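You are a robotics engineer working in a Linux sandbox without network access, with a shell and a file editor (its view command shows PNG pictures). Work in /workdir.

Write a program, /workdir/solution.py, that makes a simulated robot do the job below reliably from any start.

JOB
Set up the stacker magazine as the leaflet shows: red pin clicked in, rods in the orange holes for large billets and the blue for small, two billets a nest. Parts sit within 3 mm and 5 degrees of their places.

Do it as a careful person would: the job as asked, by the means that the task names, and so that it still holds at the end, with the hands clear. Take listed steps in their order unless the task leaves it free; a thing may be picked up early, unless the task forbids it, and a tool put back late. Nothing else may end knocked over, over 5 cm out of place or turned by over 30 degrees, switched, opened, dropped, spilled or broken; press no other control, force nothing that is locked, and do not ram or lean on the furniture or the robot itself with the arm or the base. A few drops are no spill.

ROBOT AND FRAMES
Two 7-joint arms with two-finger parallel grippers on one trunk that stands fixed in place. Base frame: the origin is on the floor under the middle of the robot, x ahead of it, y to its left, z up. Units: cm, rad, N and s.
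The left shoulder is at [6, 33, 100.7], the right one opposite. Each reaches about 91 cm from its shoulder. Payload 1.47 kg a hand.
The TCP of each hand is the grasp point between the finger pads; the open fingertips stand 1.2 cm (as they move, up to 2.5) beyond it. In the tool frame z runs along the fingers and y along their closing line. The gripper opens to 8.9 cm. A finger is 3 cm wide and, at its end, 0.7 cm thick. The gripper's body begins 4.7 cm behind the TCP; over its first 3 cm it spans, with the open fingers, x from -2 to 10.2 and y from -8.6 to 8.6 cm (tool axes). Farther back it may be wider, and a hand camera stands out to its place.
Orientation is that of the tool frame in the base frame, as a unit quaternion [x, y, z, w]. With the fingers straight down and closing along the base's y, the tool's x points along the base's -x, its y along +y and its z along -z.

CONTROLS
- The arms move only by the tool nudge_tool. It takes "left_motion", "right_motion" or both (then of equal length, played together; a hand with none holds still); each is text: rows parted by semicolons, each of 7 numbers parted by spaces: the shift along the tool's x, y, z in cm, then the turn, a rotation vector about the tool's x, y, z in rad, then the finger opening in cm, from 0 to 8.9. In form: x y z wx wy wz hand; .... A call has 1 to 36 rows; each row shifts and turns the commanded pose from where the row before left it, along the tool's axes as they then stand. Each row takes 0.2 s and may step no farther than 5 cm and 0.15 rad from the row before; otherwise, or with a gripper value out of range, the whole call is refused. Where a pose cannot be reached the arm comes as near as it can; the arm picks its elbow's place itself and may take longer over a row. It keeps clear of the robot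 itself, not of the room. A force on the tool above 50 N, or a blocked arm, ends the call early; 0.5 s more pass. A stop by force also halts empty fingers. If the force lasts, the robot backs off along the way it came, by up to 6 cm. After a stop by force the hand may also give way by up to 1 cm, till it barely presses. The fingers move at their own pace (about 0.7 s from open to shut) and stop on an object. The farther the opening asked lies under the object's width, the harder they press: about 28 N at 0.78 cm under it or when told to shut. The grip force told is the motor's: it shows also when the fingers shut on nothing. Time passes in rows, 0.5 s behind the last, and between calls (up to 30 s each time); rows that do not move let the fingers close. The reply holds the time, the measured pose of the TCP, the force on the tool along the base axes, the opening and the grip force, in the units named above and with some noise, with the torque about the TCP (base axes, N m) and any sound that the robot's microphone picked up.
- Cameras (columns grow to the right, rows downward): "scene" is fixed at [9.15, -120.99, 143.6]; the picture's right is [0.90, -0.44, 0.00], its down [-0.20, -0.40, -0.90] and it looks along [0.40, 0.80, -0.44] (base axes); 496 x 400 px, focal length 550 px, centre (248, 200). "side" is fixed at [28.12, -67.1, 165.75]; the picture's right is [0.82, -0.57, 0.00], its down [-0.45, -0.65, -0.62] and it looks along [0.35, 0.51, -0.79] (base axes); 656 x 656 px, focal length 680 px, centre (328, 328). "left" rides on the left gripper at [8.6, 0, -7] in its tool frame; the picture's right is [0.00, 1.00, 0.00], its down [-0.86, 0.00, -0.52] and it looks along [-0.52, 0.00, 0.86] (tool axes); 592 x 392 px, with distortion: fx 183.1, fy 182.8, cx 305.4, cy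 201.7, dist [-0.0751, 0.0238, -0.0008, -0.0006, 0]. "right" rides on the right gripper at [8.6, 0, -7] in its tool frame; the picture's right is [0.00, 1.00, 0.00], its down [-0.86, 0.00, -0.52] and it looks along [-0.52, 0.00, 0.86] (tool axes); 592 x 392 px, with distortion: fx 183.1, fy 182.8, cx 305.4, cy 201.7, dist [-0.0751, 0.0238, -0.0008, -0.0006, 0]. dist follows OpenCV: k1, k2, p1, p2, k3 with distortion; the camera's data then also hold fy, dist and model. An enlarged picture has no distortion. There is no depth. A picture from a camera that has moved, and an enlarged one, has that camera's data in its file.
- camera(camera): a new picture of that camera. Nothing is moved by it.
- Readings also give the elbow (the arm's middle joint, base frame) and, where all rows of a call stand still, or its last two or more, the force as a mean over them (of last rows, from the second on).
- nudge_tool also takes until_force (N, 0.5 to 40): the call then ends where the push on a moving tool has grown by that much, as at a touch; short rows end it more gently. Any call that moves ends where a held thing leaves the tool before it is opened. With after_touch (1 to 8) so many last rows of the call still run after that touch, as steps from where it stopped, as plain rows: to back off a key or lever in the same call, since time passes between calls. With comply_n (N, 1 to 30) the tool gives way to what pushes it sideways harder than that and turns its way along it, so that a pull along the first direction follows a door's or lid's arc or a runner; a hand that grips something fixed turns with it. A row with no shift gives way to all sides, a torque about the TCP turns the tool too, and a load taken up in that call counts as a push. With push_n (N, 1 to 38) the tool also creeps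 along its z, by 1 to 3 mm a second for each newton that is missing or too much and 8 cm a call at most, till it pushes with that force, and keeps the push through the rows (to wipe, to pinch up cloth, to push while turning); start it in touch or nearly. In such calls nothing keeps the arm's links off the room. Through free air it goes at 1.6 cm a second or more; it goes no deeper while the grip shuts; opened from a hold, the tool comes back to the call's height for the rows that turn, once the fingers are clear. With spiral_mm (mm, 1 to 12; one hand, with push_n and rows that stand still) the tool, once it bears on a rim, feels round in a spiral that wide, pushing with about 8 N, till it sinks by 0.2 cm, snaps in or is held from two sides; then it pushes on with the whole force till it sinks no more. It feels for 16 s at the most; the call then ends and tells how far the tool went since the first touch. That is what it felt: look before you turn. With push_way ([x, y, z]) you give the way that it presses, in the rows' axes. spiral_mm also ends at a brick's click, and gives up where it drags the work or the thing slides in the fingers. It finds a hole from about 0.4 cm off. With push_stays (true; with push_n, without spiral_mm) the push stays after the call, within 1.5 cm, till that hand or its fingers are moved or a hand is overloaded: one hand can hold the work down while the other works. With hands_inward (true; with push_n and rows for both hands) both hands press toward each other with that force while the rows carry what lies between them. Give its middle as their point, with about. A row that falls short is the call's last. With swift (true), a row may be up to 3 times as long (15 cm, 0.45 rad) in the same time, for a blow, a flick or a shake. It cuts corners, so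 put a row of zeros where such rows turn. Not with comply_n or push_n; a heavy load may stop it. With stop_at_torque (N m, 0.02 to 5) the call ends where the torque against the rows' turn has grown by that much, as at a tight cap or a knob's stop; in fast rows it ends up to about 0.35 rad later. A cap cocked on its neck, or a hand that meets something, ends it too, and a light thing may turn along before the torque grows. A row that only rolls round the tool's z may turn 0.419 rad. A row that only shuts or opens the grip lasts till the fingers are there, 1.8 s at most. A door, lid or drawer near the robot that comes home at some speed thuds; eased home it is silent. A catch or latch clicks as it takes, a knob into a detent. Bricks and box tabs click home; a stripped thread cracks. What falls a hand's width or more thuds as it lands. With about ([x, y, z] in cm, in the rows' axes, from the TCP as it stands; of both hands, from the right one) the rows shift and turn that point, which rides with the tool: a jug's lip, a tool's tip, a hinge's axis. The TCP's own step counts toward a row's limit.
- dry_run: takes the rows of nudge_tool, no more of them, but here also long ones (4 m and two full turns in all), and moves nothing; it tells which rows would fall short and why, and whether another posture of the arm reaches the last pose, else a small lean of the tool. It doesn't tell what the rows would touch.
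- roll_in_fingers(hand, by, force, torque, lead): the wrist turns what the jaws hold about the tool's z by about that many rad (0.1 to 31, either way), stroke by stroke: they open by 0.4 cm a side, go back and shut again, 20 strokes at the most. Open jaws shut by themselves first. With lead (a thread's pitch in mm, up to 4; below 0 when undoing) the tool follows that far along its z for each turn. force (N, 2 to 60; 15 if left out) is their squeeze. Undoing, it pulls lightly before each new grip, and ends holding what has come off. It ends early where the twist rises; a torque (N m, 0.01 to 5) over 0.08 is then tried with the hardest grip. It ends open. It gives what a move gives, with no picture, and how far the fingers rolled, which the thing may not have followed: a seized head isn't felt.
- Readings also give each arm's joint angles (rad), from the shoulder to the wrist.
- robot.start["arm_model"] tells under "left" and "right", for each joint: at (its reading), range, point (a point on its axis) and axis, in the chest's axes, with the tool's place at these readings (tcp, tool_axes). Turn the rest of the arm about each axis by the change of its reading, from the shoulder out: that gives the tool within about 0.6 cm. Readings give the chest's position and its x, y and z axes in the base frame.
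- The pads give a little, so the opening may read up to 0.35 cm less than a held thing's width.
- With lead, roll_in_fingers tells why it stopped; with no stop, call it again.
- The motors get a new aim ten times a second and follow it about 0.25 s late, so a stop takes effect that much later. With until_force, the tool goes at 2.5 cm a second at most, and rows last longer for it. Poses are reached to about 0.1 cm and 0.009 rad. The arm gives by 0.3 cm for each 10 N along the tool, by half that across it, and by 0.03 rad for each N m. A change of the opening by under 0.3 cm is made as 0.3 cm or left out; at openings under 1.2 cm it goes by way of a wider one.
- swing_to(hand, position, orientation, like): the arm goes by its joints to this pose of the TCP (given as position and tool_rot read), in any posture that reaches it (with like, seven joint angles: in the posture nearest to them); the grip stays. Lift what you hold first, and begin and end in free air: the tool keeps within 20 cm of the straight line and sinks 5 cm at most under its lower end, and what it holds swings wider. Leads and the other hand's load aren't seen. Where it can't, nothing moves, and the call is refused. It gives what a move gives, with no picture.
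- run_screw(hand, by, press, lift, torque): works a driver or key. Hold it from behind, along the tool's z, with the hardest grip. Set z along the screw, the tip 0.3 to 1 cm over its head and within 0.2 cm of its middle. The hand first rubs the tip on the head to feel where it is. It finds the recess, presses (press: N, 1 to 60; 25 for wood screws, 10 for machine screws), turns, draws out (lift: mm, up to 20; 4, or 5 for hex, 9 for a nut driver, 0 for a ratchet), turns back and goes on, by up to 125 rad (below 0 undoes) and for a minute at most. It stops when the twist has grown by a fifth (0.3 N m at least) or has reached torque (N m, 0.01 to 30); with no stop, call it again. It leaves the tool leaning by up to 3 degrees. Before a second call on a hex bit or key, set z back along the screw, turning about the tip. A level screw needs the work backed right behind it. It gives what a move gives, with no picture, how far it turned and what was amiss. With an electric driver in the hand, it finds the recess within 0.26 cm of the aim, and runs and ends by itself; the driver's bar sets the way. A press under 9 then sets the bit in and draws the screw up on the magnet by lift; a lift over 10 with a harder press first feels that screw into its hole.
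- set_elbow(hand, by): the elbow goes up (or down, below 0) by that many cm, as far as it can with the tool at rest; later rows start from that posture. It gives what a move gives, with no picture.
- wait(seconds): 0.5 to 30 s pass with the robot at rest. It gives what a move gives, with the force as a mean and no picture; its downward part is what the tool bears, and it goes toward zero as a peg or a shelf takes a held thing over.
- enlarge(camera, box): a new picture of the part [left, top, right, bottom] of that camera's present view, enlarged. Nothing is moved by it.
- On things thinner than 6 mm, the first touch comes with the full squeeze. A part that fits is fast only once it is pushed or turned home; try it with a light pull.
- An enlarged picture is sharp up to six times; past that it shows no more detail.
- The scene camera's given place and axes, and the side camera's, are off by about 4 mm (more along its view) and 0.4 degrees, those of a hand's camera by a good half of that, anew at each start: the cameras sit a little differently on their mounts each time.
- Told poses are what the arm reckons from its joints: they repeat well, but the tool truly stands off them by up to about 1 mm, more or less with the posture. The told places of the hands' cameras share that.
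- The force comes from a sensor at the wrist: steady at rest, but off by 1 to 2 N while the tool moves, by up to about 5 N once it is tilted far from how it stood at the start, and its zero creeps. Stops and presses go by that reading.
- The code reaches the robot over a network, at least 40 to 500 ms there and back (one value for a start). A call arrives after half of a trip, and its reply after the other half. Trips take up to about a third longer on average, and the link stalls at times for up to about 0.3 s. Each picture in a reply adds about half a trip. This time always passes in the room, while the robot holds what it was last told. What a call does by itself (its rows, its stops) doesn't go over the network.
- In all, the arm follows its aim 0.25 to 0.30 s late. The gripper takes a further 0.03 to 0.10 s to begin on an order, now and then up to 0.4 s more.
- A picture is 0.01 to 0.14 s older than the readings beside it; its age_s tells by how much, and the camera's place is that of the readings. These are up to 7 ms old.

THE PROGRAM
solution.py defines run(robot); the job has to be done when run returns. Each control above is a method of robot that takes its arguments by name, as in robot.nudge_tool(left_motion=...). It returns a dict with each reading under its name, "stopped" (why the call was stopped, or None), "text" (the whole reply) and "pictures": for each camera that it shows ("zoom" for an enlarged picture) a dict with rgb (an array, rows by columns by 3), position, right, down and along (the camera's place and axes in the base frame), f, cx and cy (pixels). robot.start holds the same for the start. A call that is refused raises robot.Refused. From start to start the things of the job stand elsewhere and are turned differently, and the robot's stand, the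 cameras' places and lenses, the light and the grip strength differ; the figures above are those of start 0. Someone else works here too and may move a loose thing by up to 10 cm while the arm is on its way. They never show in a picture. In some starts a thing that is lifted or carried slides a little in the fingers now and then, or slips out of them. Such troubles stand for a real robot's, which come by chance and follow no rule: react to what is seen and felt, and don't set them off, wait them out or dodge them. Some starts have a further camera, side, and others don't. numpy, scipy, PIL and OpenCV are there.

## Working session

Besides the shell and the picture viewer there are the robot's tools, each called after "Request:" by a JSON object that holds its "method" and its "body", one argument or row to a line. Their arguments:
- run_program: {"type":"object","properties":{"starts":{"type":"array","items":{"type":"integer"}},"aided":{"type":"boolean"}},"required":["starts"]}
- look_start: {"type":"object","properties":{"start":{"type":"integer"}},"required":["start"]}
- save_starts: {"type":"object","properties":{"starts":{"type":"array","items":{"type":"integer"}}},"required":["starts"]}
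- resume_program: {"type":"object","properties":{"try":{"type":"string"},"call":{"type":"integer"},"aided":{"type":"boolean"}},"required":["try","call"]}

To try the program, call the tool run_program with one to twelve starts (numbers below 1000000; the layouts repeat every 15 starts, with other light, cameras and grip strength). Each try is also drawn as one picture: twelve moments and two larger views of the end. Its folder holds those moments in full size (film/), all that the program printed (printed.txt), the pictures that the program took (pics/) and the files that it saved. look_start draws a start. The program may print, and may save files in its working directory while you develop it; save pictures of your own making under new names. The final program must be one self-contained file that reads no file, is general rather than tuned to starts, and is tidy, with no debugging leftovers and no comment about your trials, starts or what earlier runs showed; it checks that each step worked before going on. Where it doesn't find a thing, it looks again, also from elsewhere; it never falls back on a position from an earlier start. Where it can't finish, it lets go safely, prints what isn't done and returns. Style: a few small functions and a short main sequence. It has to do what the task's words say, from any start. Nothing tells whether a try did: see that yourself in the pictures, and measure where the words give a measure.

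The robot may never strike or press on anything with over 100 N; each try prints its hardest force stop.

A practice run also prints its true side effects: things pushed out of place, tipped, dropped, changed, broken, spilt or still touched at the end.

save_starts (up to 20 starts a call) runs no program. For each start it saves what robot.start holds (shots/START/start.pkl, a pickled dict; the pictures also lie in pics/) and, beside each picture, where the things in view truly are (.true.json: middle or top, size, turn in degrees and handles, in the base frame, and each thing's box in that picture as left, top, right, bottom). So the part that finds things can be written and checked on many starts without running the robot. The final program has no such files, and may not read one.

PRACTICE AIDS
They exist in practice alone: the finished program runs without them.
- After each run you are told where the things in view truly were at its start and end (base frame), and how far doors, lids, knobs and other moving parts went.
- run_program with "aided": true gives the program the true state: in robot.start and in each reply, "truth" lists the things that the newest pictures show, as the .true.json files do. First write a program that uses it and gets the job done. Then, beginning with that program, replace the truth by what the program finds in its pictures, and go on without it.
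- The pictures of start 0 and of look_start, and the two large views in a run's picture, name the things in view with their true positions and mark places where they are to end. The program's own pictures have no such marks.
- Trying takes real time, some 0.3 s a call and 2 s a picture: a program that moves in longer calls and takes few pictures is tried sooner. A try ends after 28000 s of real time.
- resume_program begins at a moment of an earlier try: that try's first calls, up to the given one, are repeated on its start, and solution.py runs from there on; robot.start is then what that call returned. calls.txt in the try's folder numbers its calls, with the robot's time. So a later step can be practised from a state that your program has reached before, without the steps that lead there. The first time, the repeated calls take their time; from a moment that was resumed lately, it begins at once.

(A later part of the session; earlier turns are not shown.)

```bash
cd /workdir; ls; ls src dev; wc -l src/*.py
```

```text
data
dev
pics
runs
shots
solution.py
src
src_v1
src_v2
src_v3
src_v4
src_v5
src_v6
src_v7
src_v8
start0
tmp
dev:
aimerr.py
base.py
billerr.py
build.py
cases.py
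devtail.py
dr.sh
droop.py
drops.py
e.py
ed.py
ends.py
ev.sh
geom.py
lg.sh
lib.py
m1.py
m2.py
m3.py
m4.py
mkresume.py
mode_drop.py
mode_pin.py
moves.py
pins.py
pk.py
sheet.py
slips.py
stats.py
sum.sh
sv.py
t1.py
t10.py
t11.py
t12.py
t13.py
t14.py
t15.py
t16.py
t17.py
t18.py
t19.py
t2.py
t20.py
t21.py
t22.py
t23.py
t24.py
t25.py
t26.py
t27.py
t28.py
t29.py
t3.py
t30.py
t31.py
t32.py
t33.py
t34.py
t35.py
t36.py
t37.py
t4.py
t5.py
t50.py
t51.py
t52.py
t53.py
t6.py
t7.py
t8.py
t9.py

src:
a_head.py
b_vision.py
c_world.py
d_arm.py
e_plan.py
f_find.py
g_act.py
  118 src/a_head.py
  205 src/b_vision.py
  156 src/c_world.py
  181 src/d_arm.py
  242 src/e_plan.py
  174 src/f_find.py
  339 src/g_act.py
 1415 total
```

```bash
cd /workdir; cat src/g_act.py
```

```text
# ---------------------------------------------------------------- handling the parts

# Where a rod that has missed its hole is tried next.
PECKS = np.vstack([np.zeros(3), 0.42 * heading(np.arange(6) * 60 * DEG), 0.8 * heading(np.arange(10) * 36 * DEG)])


def seen_near(view, bench, part, reach=1.5):
    """The part as a close view shows it near where it should be, or None."""
    if part.kind is PIN:
        overlap, pin = (fit_pin(view, bench, [part]) if part.axis[2] > 0.7 else
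                        loose_pin(view, bench, part.top - 1.3 * part.axis))
        note('   pin', part.top, overlap, pin.top, pin.bearing / DEG)  #DEV
        return pin if overlap > 0.6 else None
    top = find_circle(view, part.top, part.kind.radius, reach)
    return None if top is None else replace(part, top=top)


def hover(arms, bench, move):
    """Brings the open hand above the part of a move."""
    make_way(arms, move.arm)
    move.arm.travel(at_height(move.grip_tcp, carry_height(bench)), move.taking.yaw, move.taking.tilt)
    move.arm.spread(max(move.arm.opening, min(move.hold.opening + 2, WIDEST)))


def straighten(arm, bench, rod):
    """Pinches a rod that leans in the rack upright, as which it then stays; gives the rod as it now stands."""
    top = min((on(bench.rack, hole, ROD.length - RACK_DEPTH) for hole in RACK_HOLES + [SPARE_HOLE]),
              key=lambda top: apart(top, rod.top))
    if not 0.65 < math.dist(top, rod.top) < 1.6:
        return rod
    across = math.atan2(*(rod.top - top)[1::-1]) + 90 * DEG - arm.azimuth(top)
    yaw = arm.azimuth(top) + np.clip(wrapped(2 * across) / 2, -0.7, 0.7)
    tcp = top - frame(yaw, USUAL) @ (0, 0, fingertip(1.2) - 0.5)
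    note('STRAIGHTEN', rod.top, top)  #DEV
    arm.travel(at_height(tcp, carry_height(bench)), yaw, USUAL)
    arm.opening = 4.2
    if arm.move(tcp, frame(yaw, USUAL), until_force=4):
        arm.grip(1.4)
        arm.grip(4.2)
    arm.rise(carry_height(bench))
    return seen_near(arm.look(), bench, replace(rod, top=top)) or rod


def examine(arm, bench, part):
    """Notes exactly where the part under the hand is. A fallen rod or billet is known from many views already."""
    if part.lying and part.kind is not PIN:
        return part
    seen = seen_near(arm.look(), bench, part, 0.6 if part.kind is ROD and bench.on_plate(part) else 1.5)
    if seen is None:
        bench.failed.append(part.middle)
        raise Trouble(f"a {part.kind.name} is not where it was")
    seen = straighten(arm, bench, seen) if part.kind is ROD else seen
    bench.forget(part)
    bench.loose.append(seen)
    return seen


def holding(arm, hold):
    """Whether the fingers stand as far apart as the part is wide."""
    return abs(arm.width - hold.width) < 0.55


def touch_down(arm, hold):
    """Feels for what a thin part lies on, and stands so that the closing fingertips just clear it."""
    start, growth = arm.tcp, (fingertip(hold.width) - fingertip(hold.opening)) * math.cos(hold.tilt)
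    arm.move(start - (growth + 0.7) * UP, stride=0.12, until_force=3)
    note('   touch_down', arm.stopped, arm.tcp - start, growth)  #DEV
    arm.move(arm.tcp + (growth + 0.05) * UP if arm.stopped else start - 0.15 * UP)


def take(bench, move):
    """Grips a part and lifts it; gives the hold as it came about."""
    arm, hold, part, pose, tcp = move.arm, move.hold, move.part, move.taking, move.grip_tcp
    arm.travel(at_height(tcp, carry_height(bench)), pose.yaw, pose.tilt)
    arm.opening = hold.opening
    arm.move(at_height(tcp, min(tcp[2] + 4, arm.tcp[2])), pose.axes, until_force=8)
    if not part.lying or part.kind is PIN:
        seen = seen_near(arm.look(), bench, part, 0.8)
        if seen is None or apart(seen.top, part.top) > 0.7:
            raise Trouble(f"a {part.kind.name} has been moved")
    if arm.move(tcp, pose.axes, until_force=6):
        if hold.width < 1.5 and part.axis[2] == 0:
            touch_down(arm, hold)
        arm.grip(hold.width - 0.9)
    if not (arm.gripping and holding(arm, hold)):
        bench.failed.append(tcp)
        raise Trouble(f"the fingers missed a {part.kind.name}")
    hold = replace(hold, point=hold.point + arm.axes.T @ (tcp - arm.tcp) * (1, 0, 1))
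    bench.forget(part)
    if not (arm.rise(carry_height(bench, part.kind)) and holding(arm, hold)):
        raise Trouble(f"a {part.kind.name} was lost in lifting")
    return hold


def aim(arm, bench, hold, place):
    """From one picture of the held part and the plate below it: the TCP that brings the part to its place."""
    arm.stay()
    view, held = arm.look(), Part(place.kind, arm.tcp + arm.axes @ hold.top, place.axis)
    seen = place.kind is not ROD and seen_near(view, bench, held) or held
    drift = plate_drift(view, bench.plate, place.top) * bench.on_plate(place)
    note('   aim: held off (tool)', arm.axes.T @ (seen.top - held.top), 'drift', drift)  #DEV
    return arm.tcp + place.top + drift - seen.top


def ease_down(arm, unloaded, force, lowest):
    """Pushes down in short steps up to a force, a height or a snap. It gives way sideways, or the part would jam."""
    aim_at = arm.tcp
    for _ in range(40):
        load = arm.force - unloaded
        if load[2] > force or arm.tcp[2] < lowest or "snap" in arm.heard:
            break
        step = np.append(np.clip(0.03 * load[:2], -0.1, 0.1), -0.14)
        aim_at = aim_at + step
        arm.play([(*(arm.axes.T @ step), 0, 0, 0), np.zeros(6), np.zeros(6)])
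    if aim_at[2] < arm.tcp[2] - 0.3:
        arm.play([(*(arm.axes.T @ (0.85 * (arm.tcp - aim_at))), 0, 0, 0)])


def insert(arm, kind, axes, tcp):
    """Feels the held pin or rod into the hole below it; tells whether it is in. A long rod would tip in a spiral."""
    rim = tcp[2] + 1.2
    for offset in PECKS if kind is ROD else PECKS[:1]:
        arm.move(tcp + offset + 2.7 * UP, axes, until_force=8)
        unloaded = arm.force
        arm.move(tcp + offset - 0.4 * UP, axes, until_force=8)
        note('   put: short by', arm.tcp - tcp)  #DEV
        if kind is PIN and arm.tcp[2] > rim:
            arm.stay(push_n=10, spiral_mm=5, push_way=list(-arm.axes[2]))
            note('   spiral: short by', arm.tcp - tcp)  #DEV
        if arm.tcp[2] < rim if kind is PIN else arm.tcp[2] > tcp[2] + 0.3:
            ease_down(arm, unloaded, 23 if kind is PIN else 9, tcp[2] - 0.6)
            note('   eased: short by', arm.tcp - tcp)  #DEV
        if arm.tcp[2] < rim or not arm.gripping:
            break
        arm.move(at_height(arm.tcp, tcp[2] + 2.7))
    return arm.tcp[2] < rim


def put(bench, move, hold):
    """Carries the held part to its place, feels it in and lets go."""
    arm, place, pose = move.arm, move.place, move.putting
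    tcp = pose.tcp(hold, place)
    arm.travel(at_height(tcp, carry_height(bench, place.kind)), pose.yaw, pose.tilt)
    if not place.lying:
        tcp = aim(arm, bench, hold, place) + pose.rise * UP
    arm.move(at_height(tcp, arm.tcp[2]), pose.axes)
    if not holding(arm, hold):
        raise Trouble(f"a {place.kind.name} was lost on the way")
    if place.kind in (PIN, ROD) and not place.lying:
        arrived = insert(arm, place.kind, pose.axes, tcp)
    else:
        arm.move(tcp, pose.axes, until_force=6)
        note('   put: short by', arm.tcp - tcp)  #DEV
        arrived = arm.tcp[2] < tcp[2] + (1.5 if place.lying else 0.8)
    if not (arrived and holding(arm, hold)):
        raise Trouble(f"a {place.kind.name} did not get to its place")
    arm.grip(hold.loose)
    arm.rise(carry_height(bench))


def let_go(bench, move):
    """Frees the hand after a failed step. What it still holds is lowered to where it was taken from."""
    arm, tcp = move.arm, move.grip_tcp
    if arm.gripping:
        if apart(arm.tcp, tcp) > 1:
            with suppress(Trouble):
                arm.travel(at_height(tcp, carry_height(bench, move.part.kind)), move.taking.yaw, move.taking.tilt)
        arm.move(at_height(arm.tcp, min(arm.tcp[2], tcp[2])), until_force=6)
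        arm.grip(arm.width + 0.9)
    arm.rise(carry_height(bench))


def press_home(arm, bench, place):
    """Presses on the pin's head with the shut fingertips until it snaps in; tells whether it did."""
    for turn in (0, 30, -30):
        if "snap" in arm.heard:
            return True
        tilt, yaw = 20 * DEG, arm.azimuth(place.top) + turn * DEG
        tcp = place.top - frame(yaw, tilt) @ (-1.5, 0, fingertip(0))
        arm.travel(at_height(tcp, carry_height(bench)), yaw, tilt)
        arm.spread(0.0)
        arm.move(tcp + 2.5 * UP, frame(yaw, tilt))
        unloaded = arm.force
        arm.move(tcp, until_force=4)
        ease_down(arm, unloaded, 35, tcp[2] - 0.5)
        note('   press', arm.tcp - tcp)  #DEV
        arm.rise(carry_height(bench))
    return "snap" in arm.heard


def carry_out(arms, bench, move, goal):
    """Makes a move, planned anew from a close look at its part, and checks that the part sits as it should."""
    arm = move.arm
    try:
        hover(arms, bench, move)
        part = examine(arm, bench, move.part)
        if part is not move.part:
            move = plan([arm], bench, [part], goal) or move
        note_plan(move, goal)  #DEV
        arm.heard = ""
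        put(bench, move, take(bench, move))
    except Trouble:
        let_go(bench, move)
        raise
    if move.place is goal and bench.on_plate(goal):
        if not (press_home(arm, bench, goal) if goal.kind is PIN else seen_near(arm.look(), bench, goal, 0.6)):
            raise Trouble(f"a {goal.kind.name} does not sit in its place")
    bench.loose.append(move.place)


def dig_out(arms, bench, part, rods, goal):
    """Takes some rods back to the rack, and then the fallen part among them out to a resting place."""
    note('DIG', part.middle, [rod.top for rod in rods])  #DEV
    for rod in rods:
        moves = list(takings(arms, bench, [rod]))
        holes = sorted(resting_places(bench, ROD), key=lambda place: (place.lying, -apart(place.top, part.top)))
        if move := next(filter(None, (best_move(bench, moves, hole) for hole in holes)), None):
            carry_out(arms, bench, move, move.place)
    move = detour(arms, bench, list(takings(arms, bench, [part])), goal)
    if move is None:
        raise Trouble(f"a fallen {part.kind.name} is out of reach")
    carry_out(arms, bench, move, move.place)


def advance(arms, bench, goal):
    """Makes the next move towards a goal. A fallen part goes first, before it is hemmed in by others."""
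    parts = [part for part in bench.loose if part.kind is goal.kind]
    if not parts:
        raise Trouble(f"no {goal.kind.name} was found")
    stored = [part for part in parts if not (part.lying or bench.on_plate(part))]
    for part in (part for part in parts if part not in stored):
        if move := plan(arms, bench, [part], goal):
            return carry_out(arms, bench, move, goal)
        if (bench.on_plate(part) or not stored) and (rods := rods_in_the_way(arms, bench, part, goal)):
            return dig_out(arms, bench, part, rods, goal)
    if move := plan(arms, bench, stored, goal):
        return carry_out(arms, bench, move, goal)
    bench.leeway += 0.15
    raise Trouble(f"no {goal.kind.name} is in reach")


def fill(arms, bench, goals):
    """Fills the places in their order. Where a step fails, it surveys the bench and tries anew."""
    troubles = Counter()
    for _ in range(5 * len(goals)):
        bench.note_placed(goals)
        empty = [goal for goal in goals if goal not in bench.placed]
        if not empty:
            return
        try:
            advance(arms, bench, empty[0])
            bench.leeway = 0.0
        except Trouble as trouble:
            note('TROUBLE', trouble)  #DEV
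            print(f"Looking again: {trouble}")
            troubles[empty[0], str(trouble)] += 1
            if max(troubles.values()) > 4:
                break
            survey(arms, bench)
    counts = Counter(goal.kind.name for goal in empty)
    raise Trouble("still to go in: " + ", ".join(f"{count} x {name}" for name, count in counts.items()))


def sight_nest(arms, bench, goals, billet):
    """Plans how to pinch a top billet in its nest, and views the bare nest from there: that move and the drift."""
    full = copy(bench)
    full.loose, full.placed = [], [goal for goal in goals if goal is not billet]
    moves = []
    for arm, hold in product(arms, holds(full, billet)):
        pose = best_pose(arm, full, hold, billet, orientations(full, hold, billet), hold.loose, 1.25)
        moves.append(Move(pose.cost, arm, hold, billet, pose))
    move = min(moves, key=lambda move: move.cost)
    if move.cost == math.inf:
        raise Trouble(f"a nest for {billet.kind.name}s is out of reach")
    hover(arms, bench, move)
    move.arm.stay()
    return move, plate_drift(move.arm.look(), bench.plate, billet.top)


def centre(arms, bench, move, drift):
    """Shifts a top billet, which the rods leave some play, to the middle of its nest."""
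    arm, billet = move.arm, move.part
    hover(arms, bench, move)
    for allowed in (0.12, 0.12, 0.15, 0.2, 0.27):
        arm.stay()
        seen = seen_near(arm.look(), bench, billet, 0.8)
        if seen is None:
            break
        offset = seen.top - billet.top - drift
        note('CENTRE', billet.kind.name, offset, 'drift', drift, truth_off(billet))  #DEV
        if np.linalg.norm(offset) < allowed:
            return
        arm.opening = move.hold.loose
        if arm.move(move.grip_tcp + drift + offset, move.taking.axes, until_force=6):
            arm.grip(move.hold.width - 0.4)
            arm.move(arm.tcp - offset, until_force=10)
            arm.grip(move.hold.loose)
        arm.rise(carry_height(bench))
    raise Trouble(f"a {billet.kind.name} does not sit in the middle of its nest")


def places_to_fill(bench, kinds):
    """The places of all parts, in the leaflet's order."""
    plate, nests = bench.plate, list(zip(NESTS, kinds))
    yield Part(PIN, on(plate, RED_HOLE, PIN.length - PIN_SHAFT), UP)
    for nest, kind in nests:
        for hole in ORANGE if kind is LARGE else BLUE:
            yield Part(ROD, on(plate, nest + hole, ROD.length - HOLE_DEPTH), UP)
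    for layer in (1, 2):
        for nest, kind in nests:
            yield Part(kind, on(plate, nest, layer * kind.length), UP)


@contextmanager
def reported(robot):
    """Prints what isn't done if the steps inside fail, and goes on behind them."""
    try:
        yield
    except (Trouble, robot.Refused) as trouble:
        print("Not done:", trouble)
        note('NOT DONE', trouble)  #DEV


def run(robot):
    robot = Recorder(robot)  #DEV
    arms = [Arm(robot, "left"), Arm(robot, "right")]
    with reported(robot):
        bench = find_bench(arms)
        views = survey(arms, bench)
        _pickle.dump(dict(plate=bench.plate, rack=bench.rack, leaflet=bench.leaflet), open('bench.pkl', 'wb'))  #DEV
        goals = list(places_to_fill(bench, [label_kind(views, bench, nest) for nest in NESTS]))
        sights = [sight_nest(arms, bench, goals, billet) for billet in goals[-len(NESTS):]]
        fill(arms, bench, goals)
        for move, drift in sights:
            with reported(robot):
                centre(arms, bench, move, drift)
    for arm in busy_first(arms):
        with reported(robot):
            arm.park()
```

```bash
cd /workdir; cat src/a_head.py src/c_world.py src/d_arm.py
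```

```text
"""Sets up the stacker magazine: the red pin, four guide rods a nest, then two layers of billets."""
import math
from collections import Counter
from contextlib import contextmanager, suppress
from copy import copy
from dataclasses import dataclass, replace
from functools import cache
from itertools import product

import cv2
import numpy as np
from scipy.ndimage import label, median_filter, minimum_filter
from scipy.optimize import least_squares
from scipy.spatial.transform import Rotation
from scipy.stats import siegelslopes

DEG = math.pi / 180
UP = np.array([0.0, 0.0, 1.0])

# Sizes of the fixtures in cm; points on them are counted from their middles.
PLATE_SIZE, RACK_SIZE = (16.0, 35.9, 3.2), (28.0, 14.3, 2.5)
NESTS = np.array([(0, 11.5), (0, 0), (0, -11.5)])
ORANGE = 3.335 * np.array([(1, 0), (0, 1), (0, -1), (-1, 0)])
BLUE = 2.535 * math.sqrt(0.5) * np.array([(1, 1), (1, -1), (-1, 1), (-1, -1)])
RINGS = [(nest + hole, warmth) for nest in NESTS for holes, warmth in ((ORANGE, 1), (BLUE, -1)) for hole in holes]
RED_HOLE, LABEL = (-5.8, 5.75), (-6.1, 0.0)
TABS = [(x, y) for x in (-5.0, 5.0) for y in (-19.2, 19.2)]
RACK_HOLES = [(4.6 * i, 4.6 * j) for i in (-1.5, -0.5, 0.5, 1.5) for j in (-1, 0, 1)]
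SPARE_HOLE = (-11.6, 0.0)
HOLE_DEPTH, RACK_DEPTH, PIN_SHAFT = 2.0, 2.1, 1.8
BENCH_END, WALL = 59.5, 67.0
# The pin's head, collar and shaft: paint (1 red, 2 grey) and outline as (distance from the head's end, radius).
PIN_OUTLINE = [(1, [(0, 0.95), (0.3, 1.2), (1.75, 1.2), (2.0, 1.0)]), (1, [(2.0, 0.85), (2.8, 0.85)]),
               (2, [(2.8, 0.5), (4.6, 0.5)])]


@dataclass(frozen=True)
class Kind:
    """A sort of round part. Its grips, best first, are (distance of the pads from its top, its width there)."""
    name: str
    count: int
    radius: float
    length: float
    grips: tuple


PIN = Kind("pin", 1, 1.2, 4.6, ((0.3, 2.4), (-0.25, 2.4), (1.2, 2.4), (5.0, 1.0)))
ROD = Kind("rod", 12, 0.6, 9.0, ((1.1, 1.2), (2.8, 1.2), (4.5, 1.2)))
LARGE = Kind("large billet", 4, 2.6, 4.0, ((0.5, 5.2), (2.0, 5.2)))
SMALL = Kind("small billet", 2, 1.8, 4.0, ((0.3, 3.6), (2.0, 3.6)))
KINDS = (PIN, ROD, LARGE, SMALL)


@dataclass(eq=False)
class Part:
    """A part, or a place for one: the middle of its top (the pin's head) and the way from foot to top."""
    kind: Kind
    top: np.ndarray
    axis: np.ndarray

    @property
    def lying(self):
        return abs(self.axis[2]) < 0.98

    @property
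    def true(self):
        """Whether it stands upright or lies level, so that its slope is known exactly."""
        return abs(self.axis[2]) in (0, 1)

    @property
    def middle(self):
        return self.top - self.axis * self.kind.length / 2

    @property
    def bearing(self):
        return math.atan2(self.axis[1], self.axis[0])

    @property
    def half_height(self):
        return abs(self.axis[2]) * self.kind.length / 2 + math.hypot(*self.axis[:2]) * self.kind.radius

    @property
    def block(self):
        shape = (self.kind.length / 2, self.kind.radius, 0) if self.lying else (0, 0, self.kind.radius)
        return *(self.middle + self.half_height * UP), self.bearing, *shape

    def flipped(self):
        return Part(self.kind, self.top - self.axis * self.kind.length, -self.axis)


class Trouble(Exception):
    """A step that did not work."""


def heading(yaw):
    return np.stack([np.cos(yaw), np.sin(yaw), np.zeros_like(yaw)], -1)


def unit(vectors):
    return vectors / np.linalg.norm(vectors, axis=-1, keepdims=True)


def turned(points, yaw):
    return np.asarray(points) @ [[math.cos(yaw), math.sin(yaw)], [-math.sin(yaw), math.cos(yaw)]]


def on(pose, point, height=0.0):
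    """The place in the base frame of a point on a fixture whose top has the pose (x, y, z, yaw)."""
    return np.append(pose[:2] + turned(point, pose[3]), pose[2] + height)


def at_height(place, height):
    return np.append(place[:2], height)


def apart(a, b):
    return math.dist(a[:2], b[:2])


# ---------------------------------------------------------------- the bench

def distance_to(block, points):
    """How far each point is from an upright block: (x, y, top, yaw, half length, half width, radius of corners)."""
    x, y, top, yaw, length, width, radius = block
    along, across = np.moveaxis(np.abs(turned(points[..., :2] - (x, y), -yaw)) - (length, width), -1, 0)
    aside = np.hypot(np.maximum(along, 0), np.maximum(across, 0)) + np.minimum(np.maximum(along, across), 0)
    return np.maximum(aside - radius, points[..., 2] - top)


class Bench:
    """What is known to be on the bench: the fixtures' poses, the loose and the placed parts, and where grips failed."""

    def __init__(self, plate):
        self.plate, self.rack = plate, None
        self.height = plate[2] - PLATE_SIZE[2]
        self.leaflet = (np.zeros(1), np.full(1, 1e3))
        self.loose, self.placed, self.failed = [], [], []
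        self.leeway = 0.0  # by how much a hand may come nearer to things than usual

    def missing(self, kind):
        """How many parts of a kind are not accounted for."""
        return kind.count - sum(part.kind is kind for part in self.loose + self.placed)

    def failures(self, place, reach):
        """How often a grip has failed near a place."""
        return sum(math.dist(place, tcp) < reach for tcp in self.failed)

    def forget(self, part):
        self.loose, self.placed = ([other for other in parts if math.dist(other.middle, part.middle) > 0.7]
                                   for parts in (self.loose, self.placed))

    def without(self, *parts):
        """The bench as it would be with those parts taken away."""
        bench = copy(self)
        for part in parts:
            bench.forget(part)
        return bench

    def note_placed(self, goals):
        """Counts the loose parts that sit in one of the goals as placed."""
        for goal, part in product(goals, self.loose):
            if part.kind is goal.kind and math.dist(part.top, goal.top) < 0.7:
                self.forget(part)
                self.placed.append(goal)

    def on_plate(self, part):
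        return self.floor(part.middle) == self.plate[2]

    def fixtures(self):
        """The plate, the rack and the plate's tabs as blocks."""
        blocks = [(*pose, size[0] / 2, size[1] / 2, 0) for pose, size in
                  ((self.plate, PLATE_SIZE), (self.rack, RACK_SIZE)) if pose is not None]
        return blocks + [(*on(self.plate, tab, 0.7 - PLATE_SIZE[2]), self.plate[3], 1.2, 1.4, 0) for tab in TABS]

    def blocks(self):
        return self.fixtures() + [part.block for part in self.loose + self.placed]

    def clearance(self, points, blocks):
        """How far each point is from the blocks, the wall and the leaflet, which leans back from its foot."""
        x, y, z = np.moveaxis(points, -1, 0)
        room = np.interp(y, *self.leaflet) + (z - self.height) * math.tan(20 * DEG) - x - 0.5
        room = np.minimum(room, self.plate[1] + WALL - 1 - y)
        return np.min([room, *(distance_to(block, points) for block in blocks)], 0)

    def has_room_for(self, part):
        """Whether a part that was seen can be a further one, and not a known one seen at another depth."""
        known = self.loose + self.placed
        return (self.clearance(part.middle, [other.block for other in known]) > min(part.kind.radius - 0.4, 1.2)
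                and all(math.dist(part.top, other.top) > 3.1 for other in known))

    def floor(self, places):
        """The height of the bench, plate or rack under a place or an array of them."""
        feet = places * (1, 1, 0) + self.height * UP
        tops = [np.where(distance_to(block, feet) < 0, block[2], self.height) for block in self.fixtures()[:2]]
        return np.max(tops, 0)

    def hidden(self, view, places):
        """Which of some places lie behind the plate or the rack."""
        behind = np.zeros(places.shape[:-1], bool)
        for block in self.fixtures()[:2]:
            if block[2] > places[..., 2].max():
                behind |= distance_to(block, view.towards(places, block[2] - 0.01)) < 0
        return behind


def leaflet_foot(views, bench):
    """For each y, the x at which the white leaflet behind the plate begins: on a line, and far off past its ends."""
    places = grid(on(bench.plate, (22, 0), -PLATE_SIZE[2]), (14, 45), 0.5)
    white = np.zeros(places.shape[:2], np.uint8)
    for view in views:
        plain = np.nanmedian(view.colours(grid(at_height(view.origin, bench.height), 18, 1)).min(-1))
        white |= view.colours(places).min(-1) > plain + 0.45
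    _, labels, stats, _ = cv2.connectedComponentsWithStats(white)
    behind_plate = np.bincount(labels[:, 60:-60].ravel(), minlength=len(stats))
    behind_plate[0] = 0
    white = (labels == behind_plate.argmax()) & (behind_plate.max() > 50)
    ys, foot = places[0, :, 1], np.where(white.any(0), places[white.argmax(0), 0, 0], 1e3)
    line = np.polyval(siegelslopes(foot[60:-60], ys[60:-60]), ys)
    stretches, _ = label(median_filter(foot, 9) < line + 1.2)
    along = (stretches > 0) & np.isin(stretches, stretches[60:-60])
    return ys, minimum_filter(np.where(along, line, 1e3), 5)


def redness(colours):
    """Red less green, for its brightness: about 0.1 on the bench and 0.6 on the pin."""
    return np.nan_to_num(np.tanh((colours[..., 0] - colours[..., 1]) / 2))


def pin_shadow(view, pin, centre, step, size):
    """The pin as the view would show it on a level grid round the centre: masks of its red and its grey."""
    side = np.cross(pin.axis, UP) if pin.lying else np.array([1.0, 0, 0])
    circle = heading(np.arange(24) * 15 * DEG)[:, :2] @ [side, np.cross(pin.axis, side)]
    image = np.zeros((2 * size + 1,) * 2, np.uint8)
    for paint, outline in PIN_OUTLINE[::1 if (view.origin - pin.middle) @ pin.axis < 0 else -1]:
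        points = np.concatenate([pin.top - depth * pin.axis + radius * circle for depth, radius in outline])
        cells = (view.towards(points, centre[2]) - centre)[:, 1::-1] / step + size
        cv2.fillConvexPoly(image, cv2.convexHull(np.int32(cells * 16)), paint, shift=4)
    return np.float32(np.dstack([image == 1, image == 2]))


def fit_pin(view, bench, poses):
    """Shifts each of some poses of the pin to fit the colours; gives the best overlap (0 to 1) and that pin."""
    step, size, centre = 0.05, 75, poses[0].top - 1.3 * poses[0].axis
    places = grid(centre, 5.5, step)
    colours = view.colours(places)
    ring = np.linalg.norm(view.towards(places, bench.plate[2]) - on(bench.plate, RED_HOLE), axis=-1) < 1.3
    shown = ~(ring | bench.hidden(view, places) | np.isnan(colours[..., 0]))
    red = np.clip((redness(colours) - 0.27) / 0.08, -1, 1) * shown
    coolness, blue = np.nan_to_num([colours[..., 2] - colours[..., 0], colours[..., 2]])
    steely = np.maximum(coolness - np.median(coolness) - 0.12, blue - np.median(blue) - 0.35)
    grey = np.clip(steely / 0.1, -1, 1) * shown
    evidence, found = np.float32(np.dstack([red, 0.6 * grey])), []
    for pin in poses:
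        score = cv2.matchTemplate(evidence, pin_shadow(view, pin, centre, step, size), cv2.TM_CCORR)
        found.append((score.max(), replace(pin, top=pin.top + places[size:-size, size:-size][peak(score)] - centre)))
    score, pin = max(found, key=lambda item: item[0])
    return score / (max(np.sum(red > 0), 4.5 / step ** 2) + 1 / step ** 2), pin


def loose_pin(view, bench, guess):
    """The pin, lying or standing on its head, whose red is near the guess: overlap and pin."""
    floor = np.append(guess[:2], bench.floor(guess))
    poses = [Part(PIN, floor + PIN.radius * UP + 1.3 * axis, axis) for axis in heading(np.arange(120) * 3 * DEG)]
    return fit_pin(view, bench, poses + [Part(PIN, floor, -UP)])


def pins_in(view, bench):
    """The red patches of a view that could be the pin, as (overlap, pin)."""
    places = grid(on(bench.plate, (0, 0), PIN.radius - PLATE_SIZE[2]), (35, 75), 0.2)
    red = (redness(view.colours(places)) > 0.3) & (bench.clearance(places, []) > 0)
    _, labels, stats, _ = cv2.connectedComponentsWithStats(np.uint8(red))
    patches = [places[labels == n].mean(0) for n, area in enumerate(stats[:, 4] * 0.2 ** 2) if 2.5 < area < 20]
    return [loose_pin(view, bench, view.towards(patch, bench.floor(patch) + PIN.radius)) for patch in patches]


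# ---------------------------------------------------------------- the arms

WIDE, NARROW = [130, 85, 480, 317], [155, 100, 455, 300]  # boxes of a hand's picture that are enlarged
WIDEST, WRIST = 8.9, 24.66  # the widest opening; how far the wrist lies behind the TCP
USUAL, LEVEL = 30 * DEG, 55 * DEG  # tilts: where the camera looks straight down; beyond which the hand counts as level
FINGER = ((0, 0, 5), (0.7, 0, 0.9), (1.45, 1.3, 1.8), (1.7, 3.3, 1.7))  # faces: thickness, start from the tip, length


def frame(yaw, tilt):
    """Tool axes of a hand that points down, leant by tilt towards yaw, the side that its camera is on."""
    ahead, c, s = heading(yaw), np.cos(tilt)[..., None], np.sin(tilt)[..., None]
    return np.stack([c * ahead + s * UP, np.cross(ahead, UP), s * ahead - c * UP], -1)


def wrapped(angle):
    return (angle + math.pi) % (2 * math.pi) - math.pi


def fingertip(opening):
    """How far the fingertips stand beyond the TCP."""
    return np.interp(opening, [0, 2.4, 3.6, 5.2, 7, 8.9], [2.5, 2.53, 2.48, 2.26, 1.85, 1.22])


def patch(corner, along, across):
    """Points that cover a parallelogram."""
    counts = [math.ceil(np.linalg.norm(side) / 0.9) + 1 for side in (along, across)]
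    return np.array([np.add(corner, np.multiply(along, a) + np.multiply(across, b))
                     for a in np.linspace(0, 1, counts[0]) for b in np.linspace(0, 1, counts[1])])


@cache
def hand_points(opening):
    """Points on the hand in the tool frame: those of the fingers, and those of the rest."""
    y, z, elbow = opening / 2, fingertip(opening), 5.3 + 0.37 * opening
    finger = np.concatenate([patch((-1.5, y + thickness, z - back), (3, 0, 0), (0, 0, -length))
                             for thickness, back, length in FINGER])
    link = patch((-0.6, y + 1.7, z - 4.5), (1.2, 0, 0), (0, elbow - y - 1.7, 0.8 - z))
    rest = [patch((x0, -half, z0), (x1 - x0, 0, z1 - z0), (0, 2 * half, 0)) for x0, z0, x1, z1, half in (
        (2.4, -4.4, -2.4, -4.4, 5), (-2.4, -4.4, -3.7, -14.5, 5), (-5.6, -8.2, -5.6, -12.3, 1.7),
        (-4.7, -14.5, -4.7, -29, 3.5), (2.4, -4.7, 10.2, -4.7, 1.7), (10.2, -4.7, 10.8, -9, 1.7))]
    return np.concatenate([finger, finger * (1, -1, 1)]), np.concatenate([link, link * (1, -1, 1), *rest])


class Arm:
    """One arm: its last readings, its kinematics, its moves and its camera."""

    def __init__(self, robot, side):
        self.robot, self.side, self.sign = robot, side, 1 if side == "left" else -1
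        self.model = {name: np.array(values) for name, values in robot.start["arm_model"][side].items()}
        self.chest = np.array(robot.start["chest position"]), np.transpose(robot.start["chest axes"])
        self.shoulder = self.links(self.model["at"])[0][1]
        self.mount, self.opening, self.heard = np.zeros(6), WIDEST, ""
        self.keep_from(self.shoulder[1] + 15)
        self.read(robot.start)

    def keep_from(self, wall):
        """Sets the y of the wall on the left, and a resting place that is clear of it and of the other arm."""
        self.wall = wall if self.side == "left" else math.inf
        self.home = np.array([34, min(self.shoulder[1], self.wall - 23), self.shoulder[2] + 7])

    def read(self, reply):
        self.stopped, self.heard = reply.get("stopped"), self.heard + (reply.get("heard") or "")
        self.tcp, self.force, self.joints = (np.array(reply[f"{self.side}_{name}"], float)
                                             for name in ("position", "contact_force", "joint angles"))
        self.width = reply[self.side + "_width"]
        self.axes = Rotation.from_quat(reply[self.side + "_tool_rot"]).as_matrix()
        self.reply = reply  #DEV

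    @property
    def gripping(self):
        return self.width > self.opening + 0.3

    def azimuth(self, place):
        return math.atan2(place[1] - self.shoulder[1], place[0] - self.shoulder[0])

    def spare_reach(self, tcp, axes):
        """How much farther the arm could stretch in that pose; 0 where the wrist is too near the wall's door handle."""
        wrist = tcp - WRIST * axes[:, 2]
        along, across, aside = (wrist - self.shoulder) @ axes[:, ::-1]
        clear = wrist[1] < self.wall - np.interp(wrist[0], (64, 68), (20, 14))
        return (64.9 - math.hypot(along, math.hypot(across, aside) - 7.63)) * clear

    def links(self, joints):
        """At some joint angles: a point on each joint followed by the TCP, and the tool's axes."""
        (shift, turn), points = self.chest, []
        rotations = Rotation.from_rotvec(self.model["axis"] * (joints - self.model["at"])[:, None]).as_matrix()
        for point, rotation in zip(self.model["point"], rotations):
            points.append(turn @ point + shift)
            turn = turn @ rotation
            shift = points[-1] - turn @ point
        return points + [turn @ self.model["tcp"] + shift], turn @ self.model["tool_axes"].T

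    def posture(self, tcp, axes, guess):
        """Joint angles for a pose: the arm twisted about as guessed, and its bulging forearm clear of the wall."""
        def misfit(joints):
            points, seen = self.links(joints)
            elbow = points[3][1] - self.wall + np.interp(points[3][0], (8, 20), (16, 21))
            twist = (joints - guess)[[2, 4]] * (0.15, 0.1)
            return [*(points[7] - tcp), *(30 * (seen - axes).ravel()), *twist, 0.08 * max(elbow, 0)]

        limits = self.model["range"].T * 0.97
        return least_squares(misfit, np.clip(guess, *limits), bounds=limits).x

    def play(self, steps, **options):
        """Plays steps of the tool; tells whether they ran to their end."""
        rows = "; ".join(" ".join(f"{v:.5f}" for v in (*step, self.opening)) for step in steps)
        self.read(self.robot.nudge_tool(**{self.side + "_motion": rows}, **options))
        note_move(self, options)  #DEV
        return not self.stopped

    def stay(self, rows=1, **options):
        return self.play([np.zeros(6)] * rows, **options)

    def grip(self, opening):
        self.opening = float(np.clip(opening, 0, WIDEST))
        self.stay()

    def spread(self, opening=WIDEST):
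        if abs(self.opening - opening) > 0.2:
            self.grip(opening)

    def move(self, tcp, axes=None, stride=3.5, **options):
        """Goes a short way straight to a pose; tells whether it got there."""
        turn = np.zeros(3) if axes is None else Rotation.from_matrix(self.axes.T @ axes).as_rotvec()
        count = math.ceil(max(np.linalg.norm(tcp - self.tcp) / stride, np.linalg.norm(turn) / 0.12, 1))
        step = self.axes.T @ (tcp - self.tcp) / count
        steps = [(*Rotation.from_rotvec(-turn * n / count).apply(step), *turn / count) for n in range(count)]
        return self.play(steps + [np.zeros(6)], **options) and np.linalg.norm(tcp - self.tcp) < 0.8

    def rise(self, height):
        return self.tcp[2] > height - 0.5 or self.move(at_height(self.tcp, height))

    def swing(self, tcp, axes, joints, halvings=3):
        """Goes by the joints to a posture, in stages where the hand would sag or stray from the straight line."""
        middle, chord = (self.joints + joints) / 2, (self.tcp + tcp) / 2
        points, between = self.links(middle)
        if halvings and (apart(points[7], chord) > 3 or points[7][2] < min(self.tcp[2], tcp[2]) - 0.8):
            self.swing(chord, between, self.posture(chord, between, middle), halvings - 1)
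            return self.swing(tcp, axes, joints, halvings - 1)
        try:
            self.read(self.robot.swing_to(hand=self.side, position=tcp.tolist(), like=joints.tolist(),
                                          orientation=Rotation.from_matrix(axes).as_quat().tolist()))
            note_move(self, dict(swing=round(float(np.abs(joints - self.joints).max()), 2)))  #DEV
        except self.robot.Refused:
            note('REFUSED', tcp, joints, self.joints)  #DEV
            self.move(tcp, axes)
        if self.stopped or math.dist(tcp, self.tcp) > 3:
            raise Trouble(f"the {self.side} hand was stopped on its way")

    def travel(self, tcp, yaw, tilt):
        """Goes to a pose that is high enough for nothing to be in the way; it rises first."""
        axes = frame(yaw, tilt)
        if np.linalg.norm(tcp - self.tcp) + 20 * np.linalg.norm(axes - self.axes) > 3:
            self.rise(min(tcp[2], self.home[2] - 13))
            azimuth = self.azimuth(tcp - WRIST * axes[:, 2])
            guess = [-self.sign * azimuth, 0.3, 0, 1.8, 0, 1.3 - 1.6 * tilt, self.sign * wrapped(yaw - azimuth)]
            self.swing(tcp, axes, self.posture(tcp, axes, guess))

    def park(self):
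        self.travel(self.home, 0.0, 0.0)

    def shot(self, box=NARROW):
        return note_shot(self, s := self.robot.enlarge(camera=self.side, box=box)["pictures"]["zoom"]) or s  #DEV
        return self.robot.enlarge(camera=self.side, box=box)["pictures"]["zoom"]

    def look(self):
        return View(self.shot(), self.mount)


def busy_first(arms):
    """The arms, beginning with the one that is away from its resting place."""
    return sorted(arms, key=lambda arm: -apart(arm.tcp, arm.home))


def make_way(arms, arm):
    """Parks the other arm."""
    for other in arms:
        if other is not arm:
            other.park()
```

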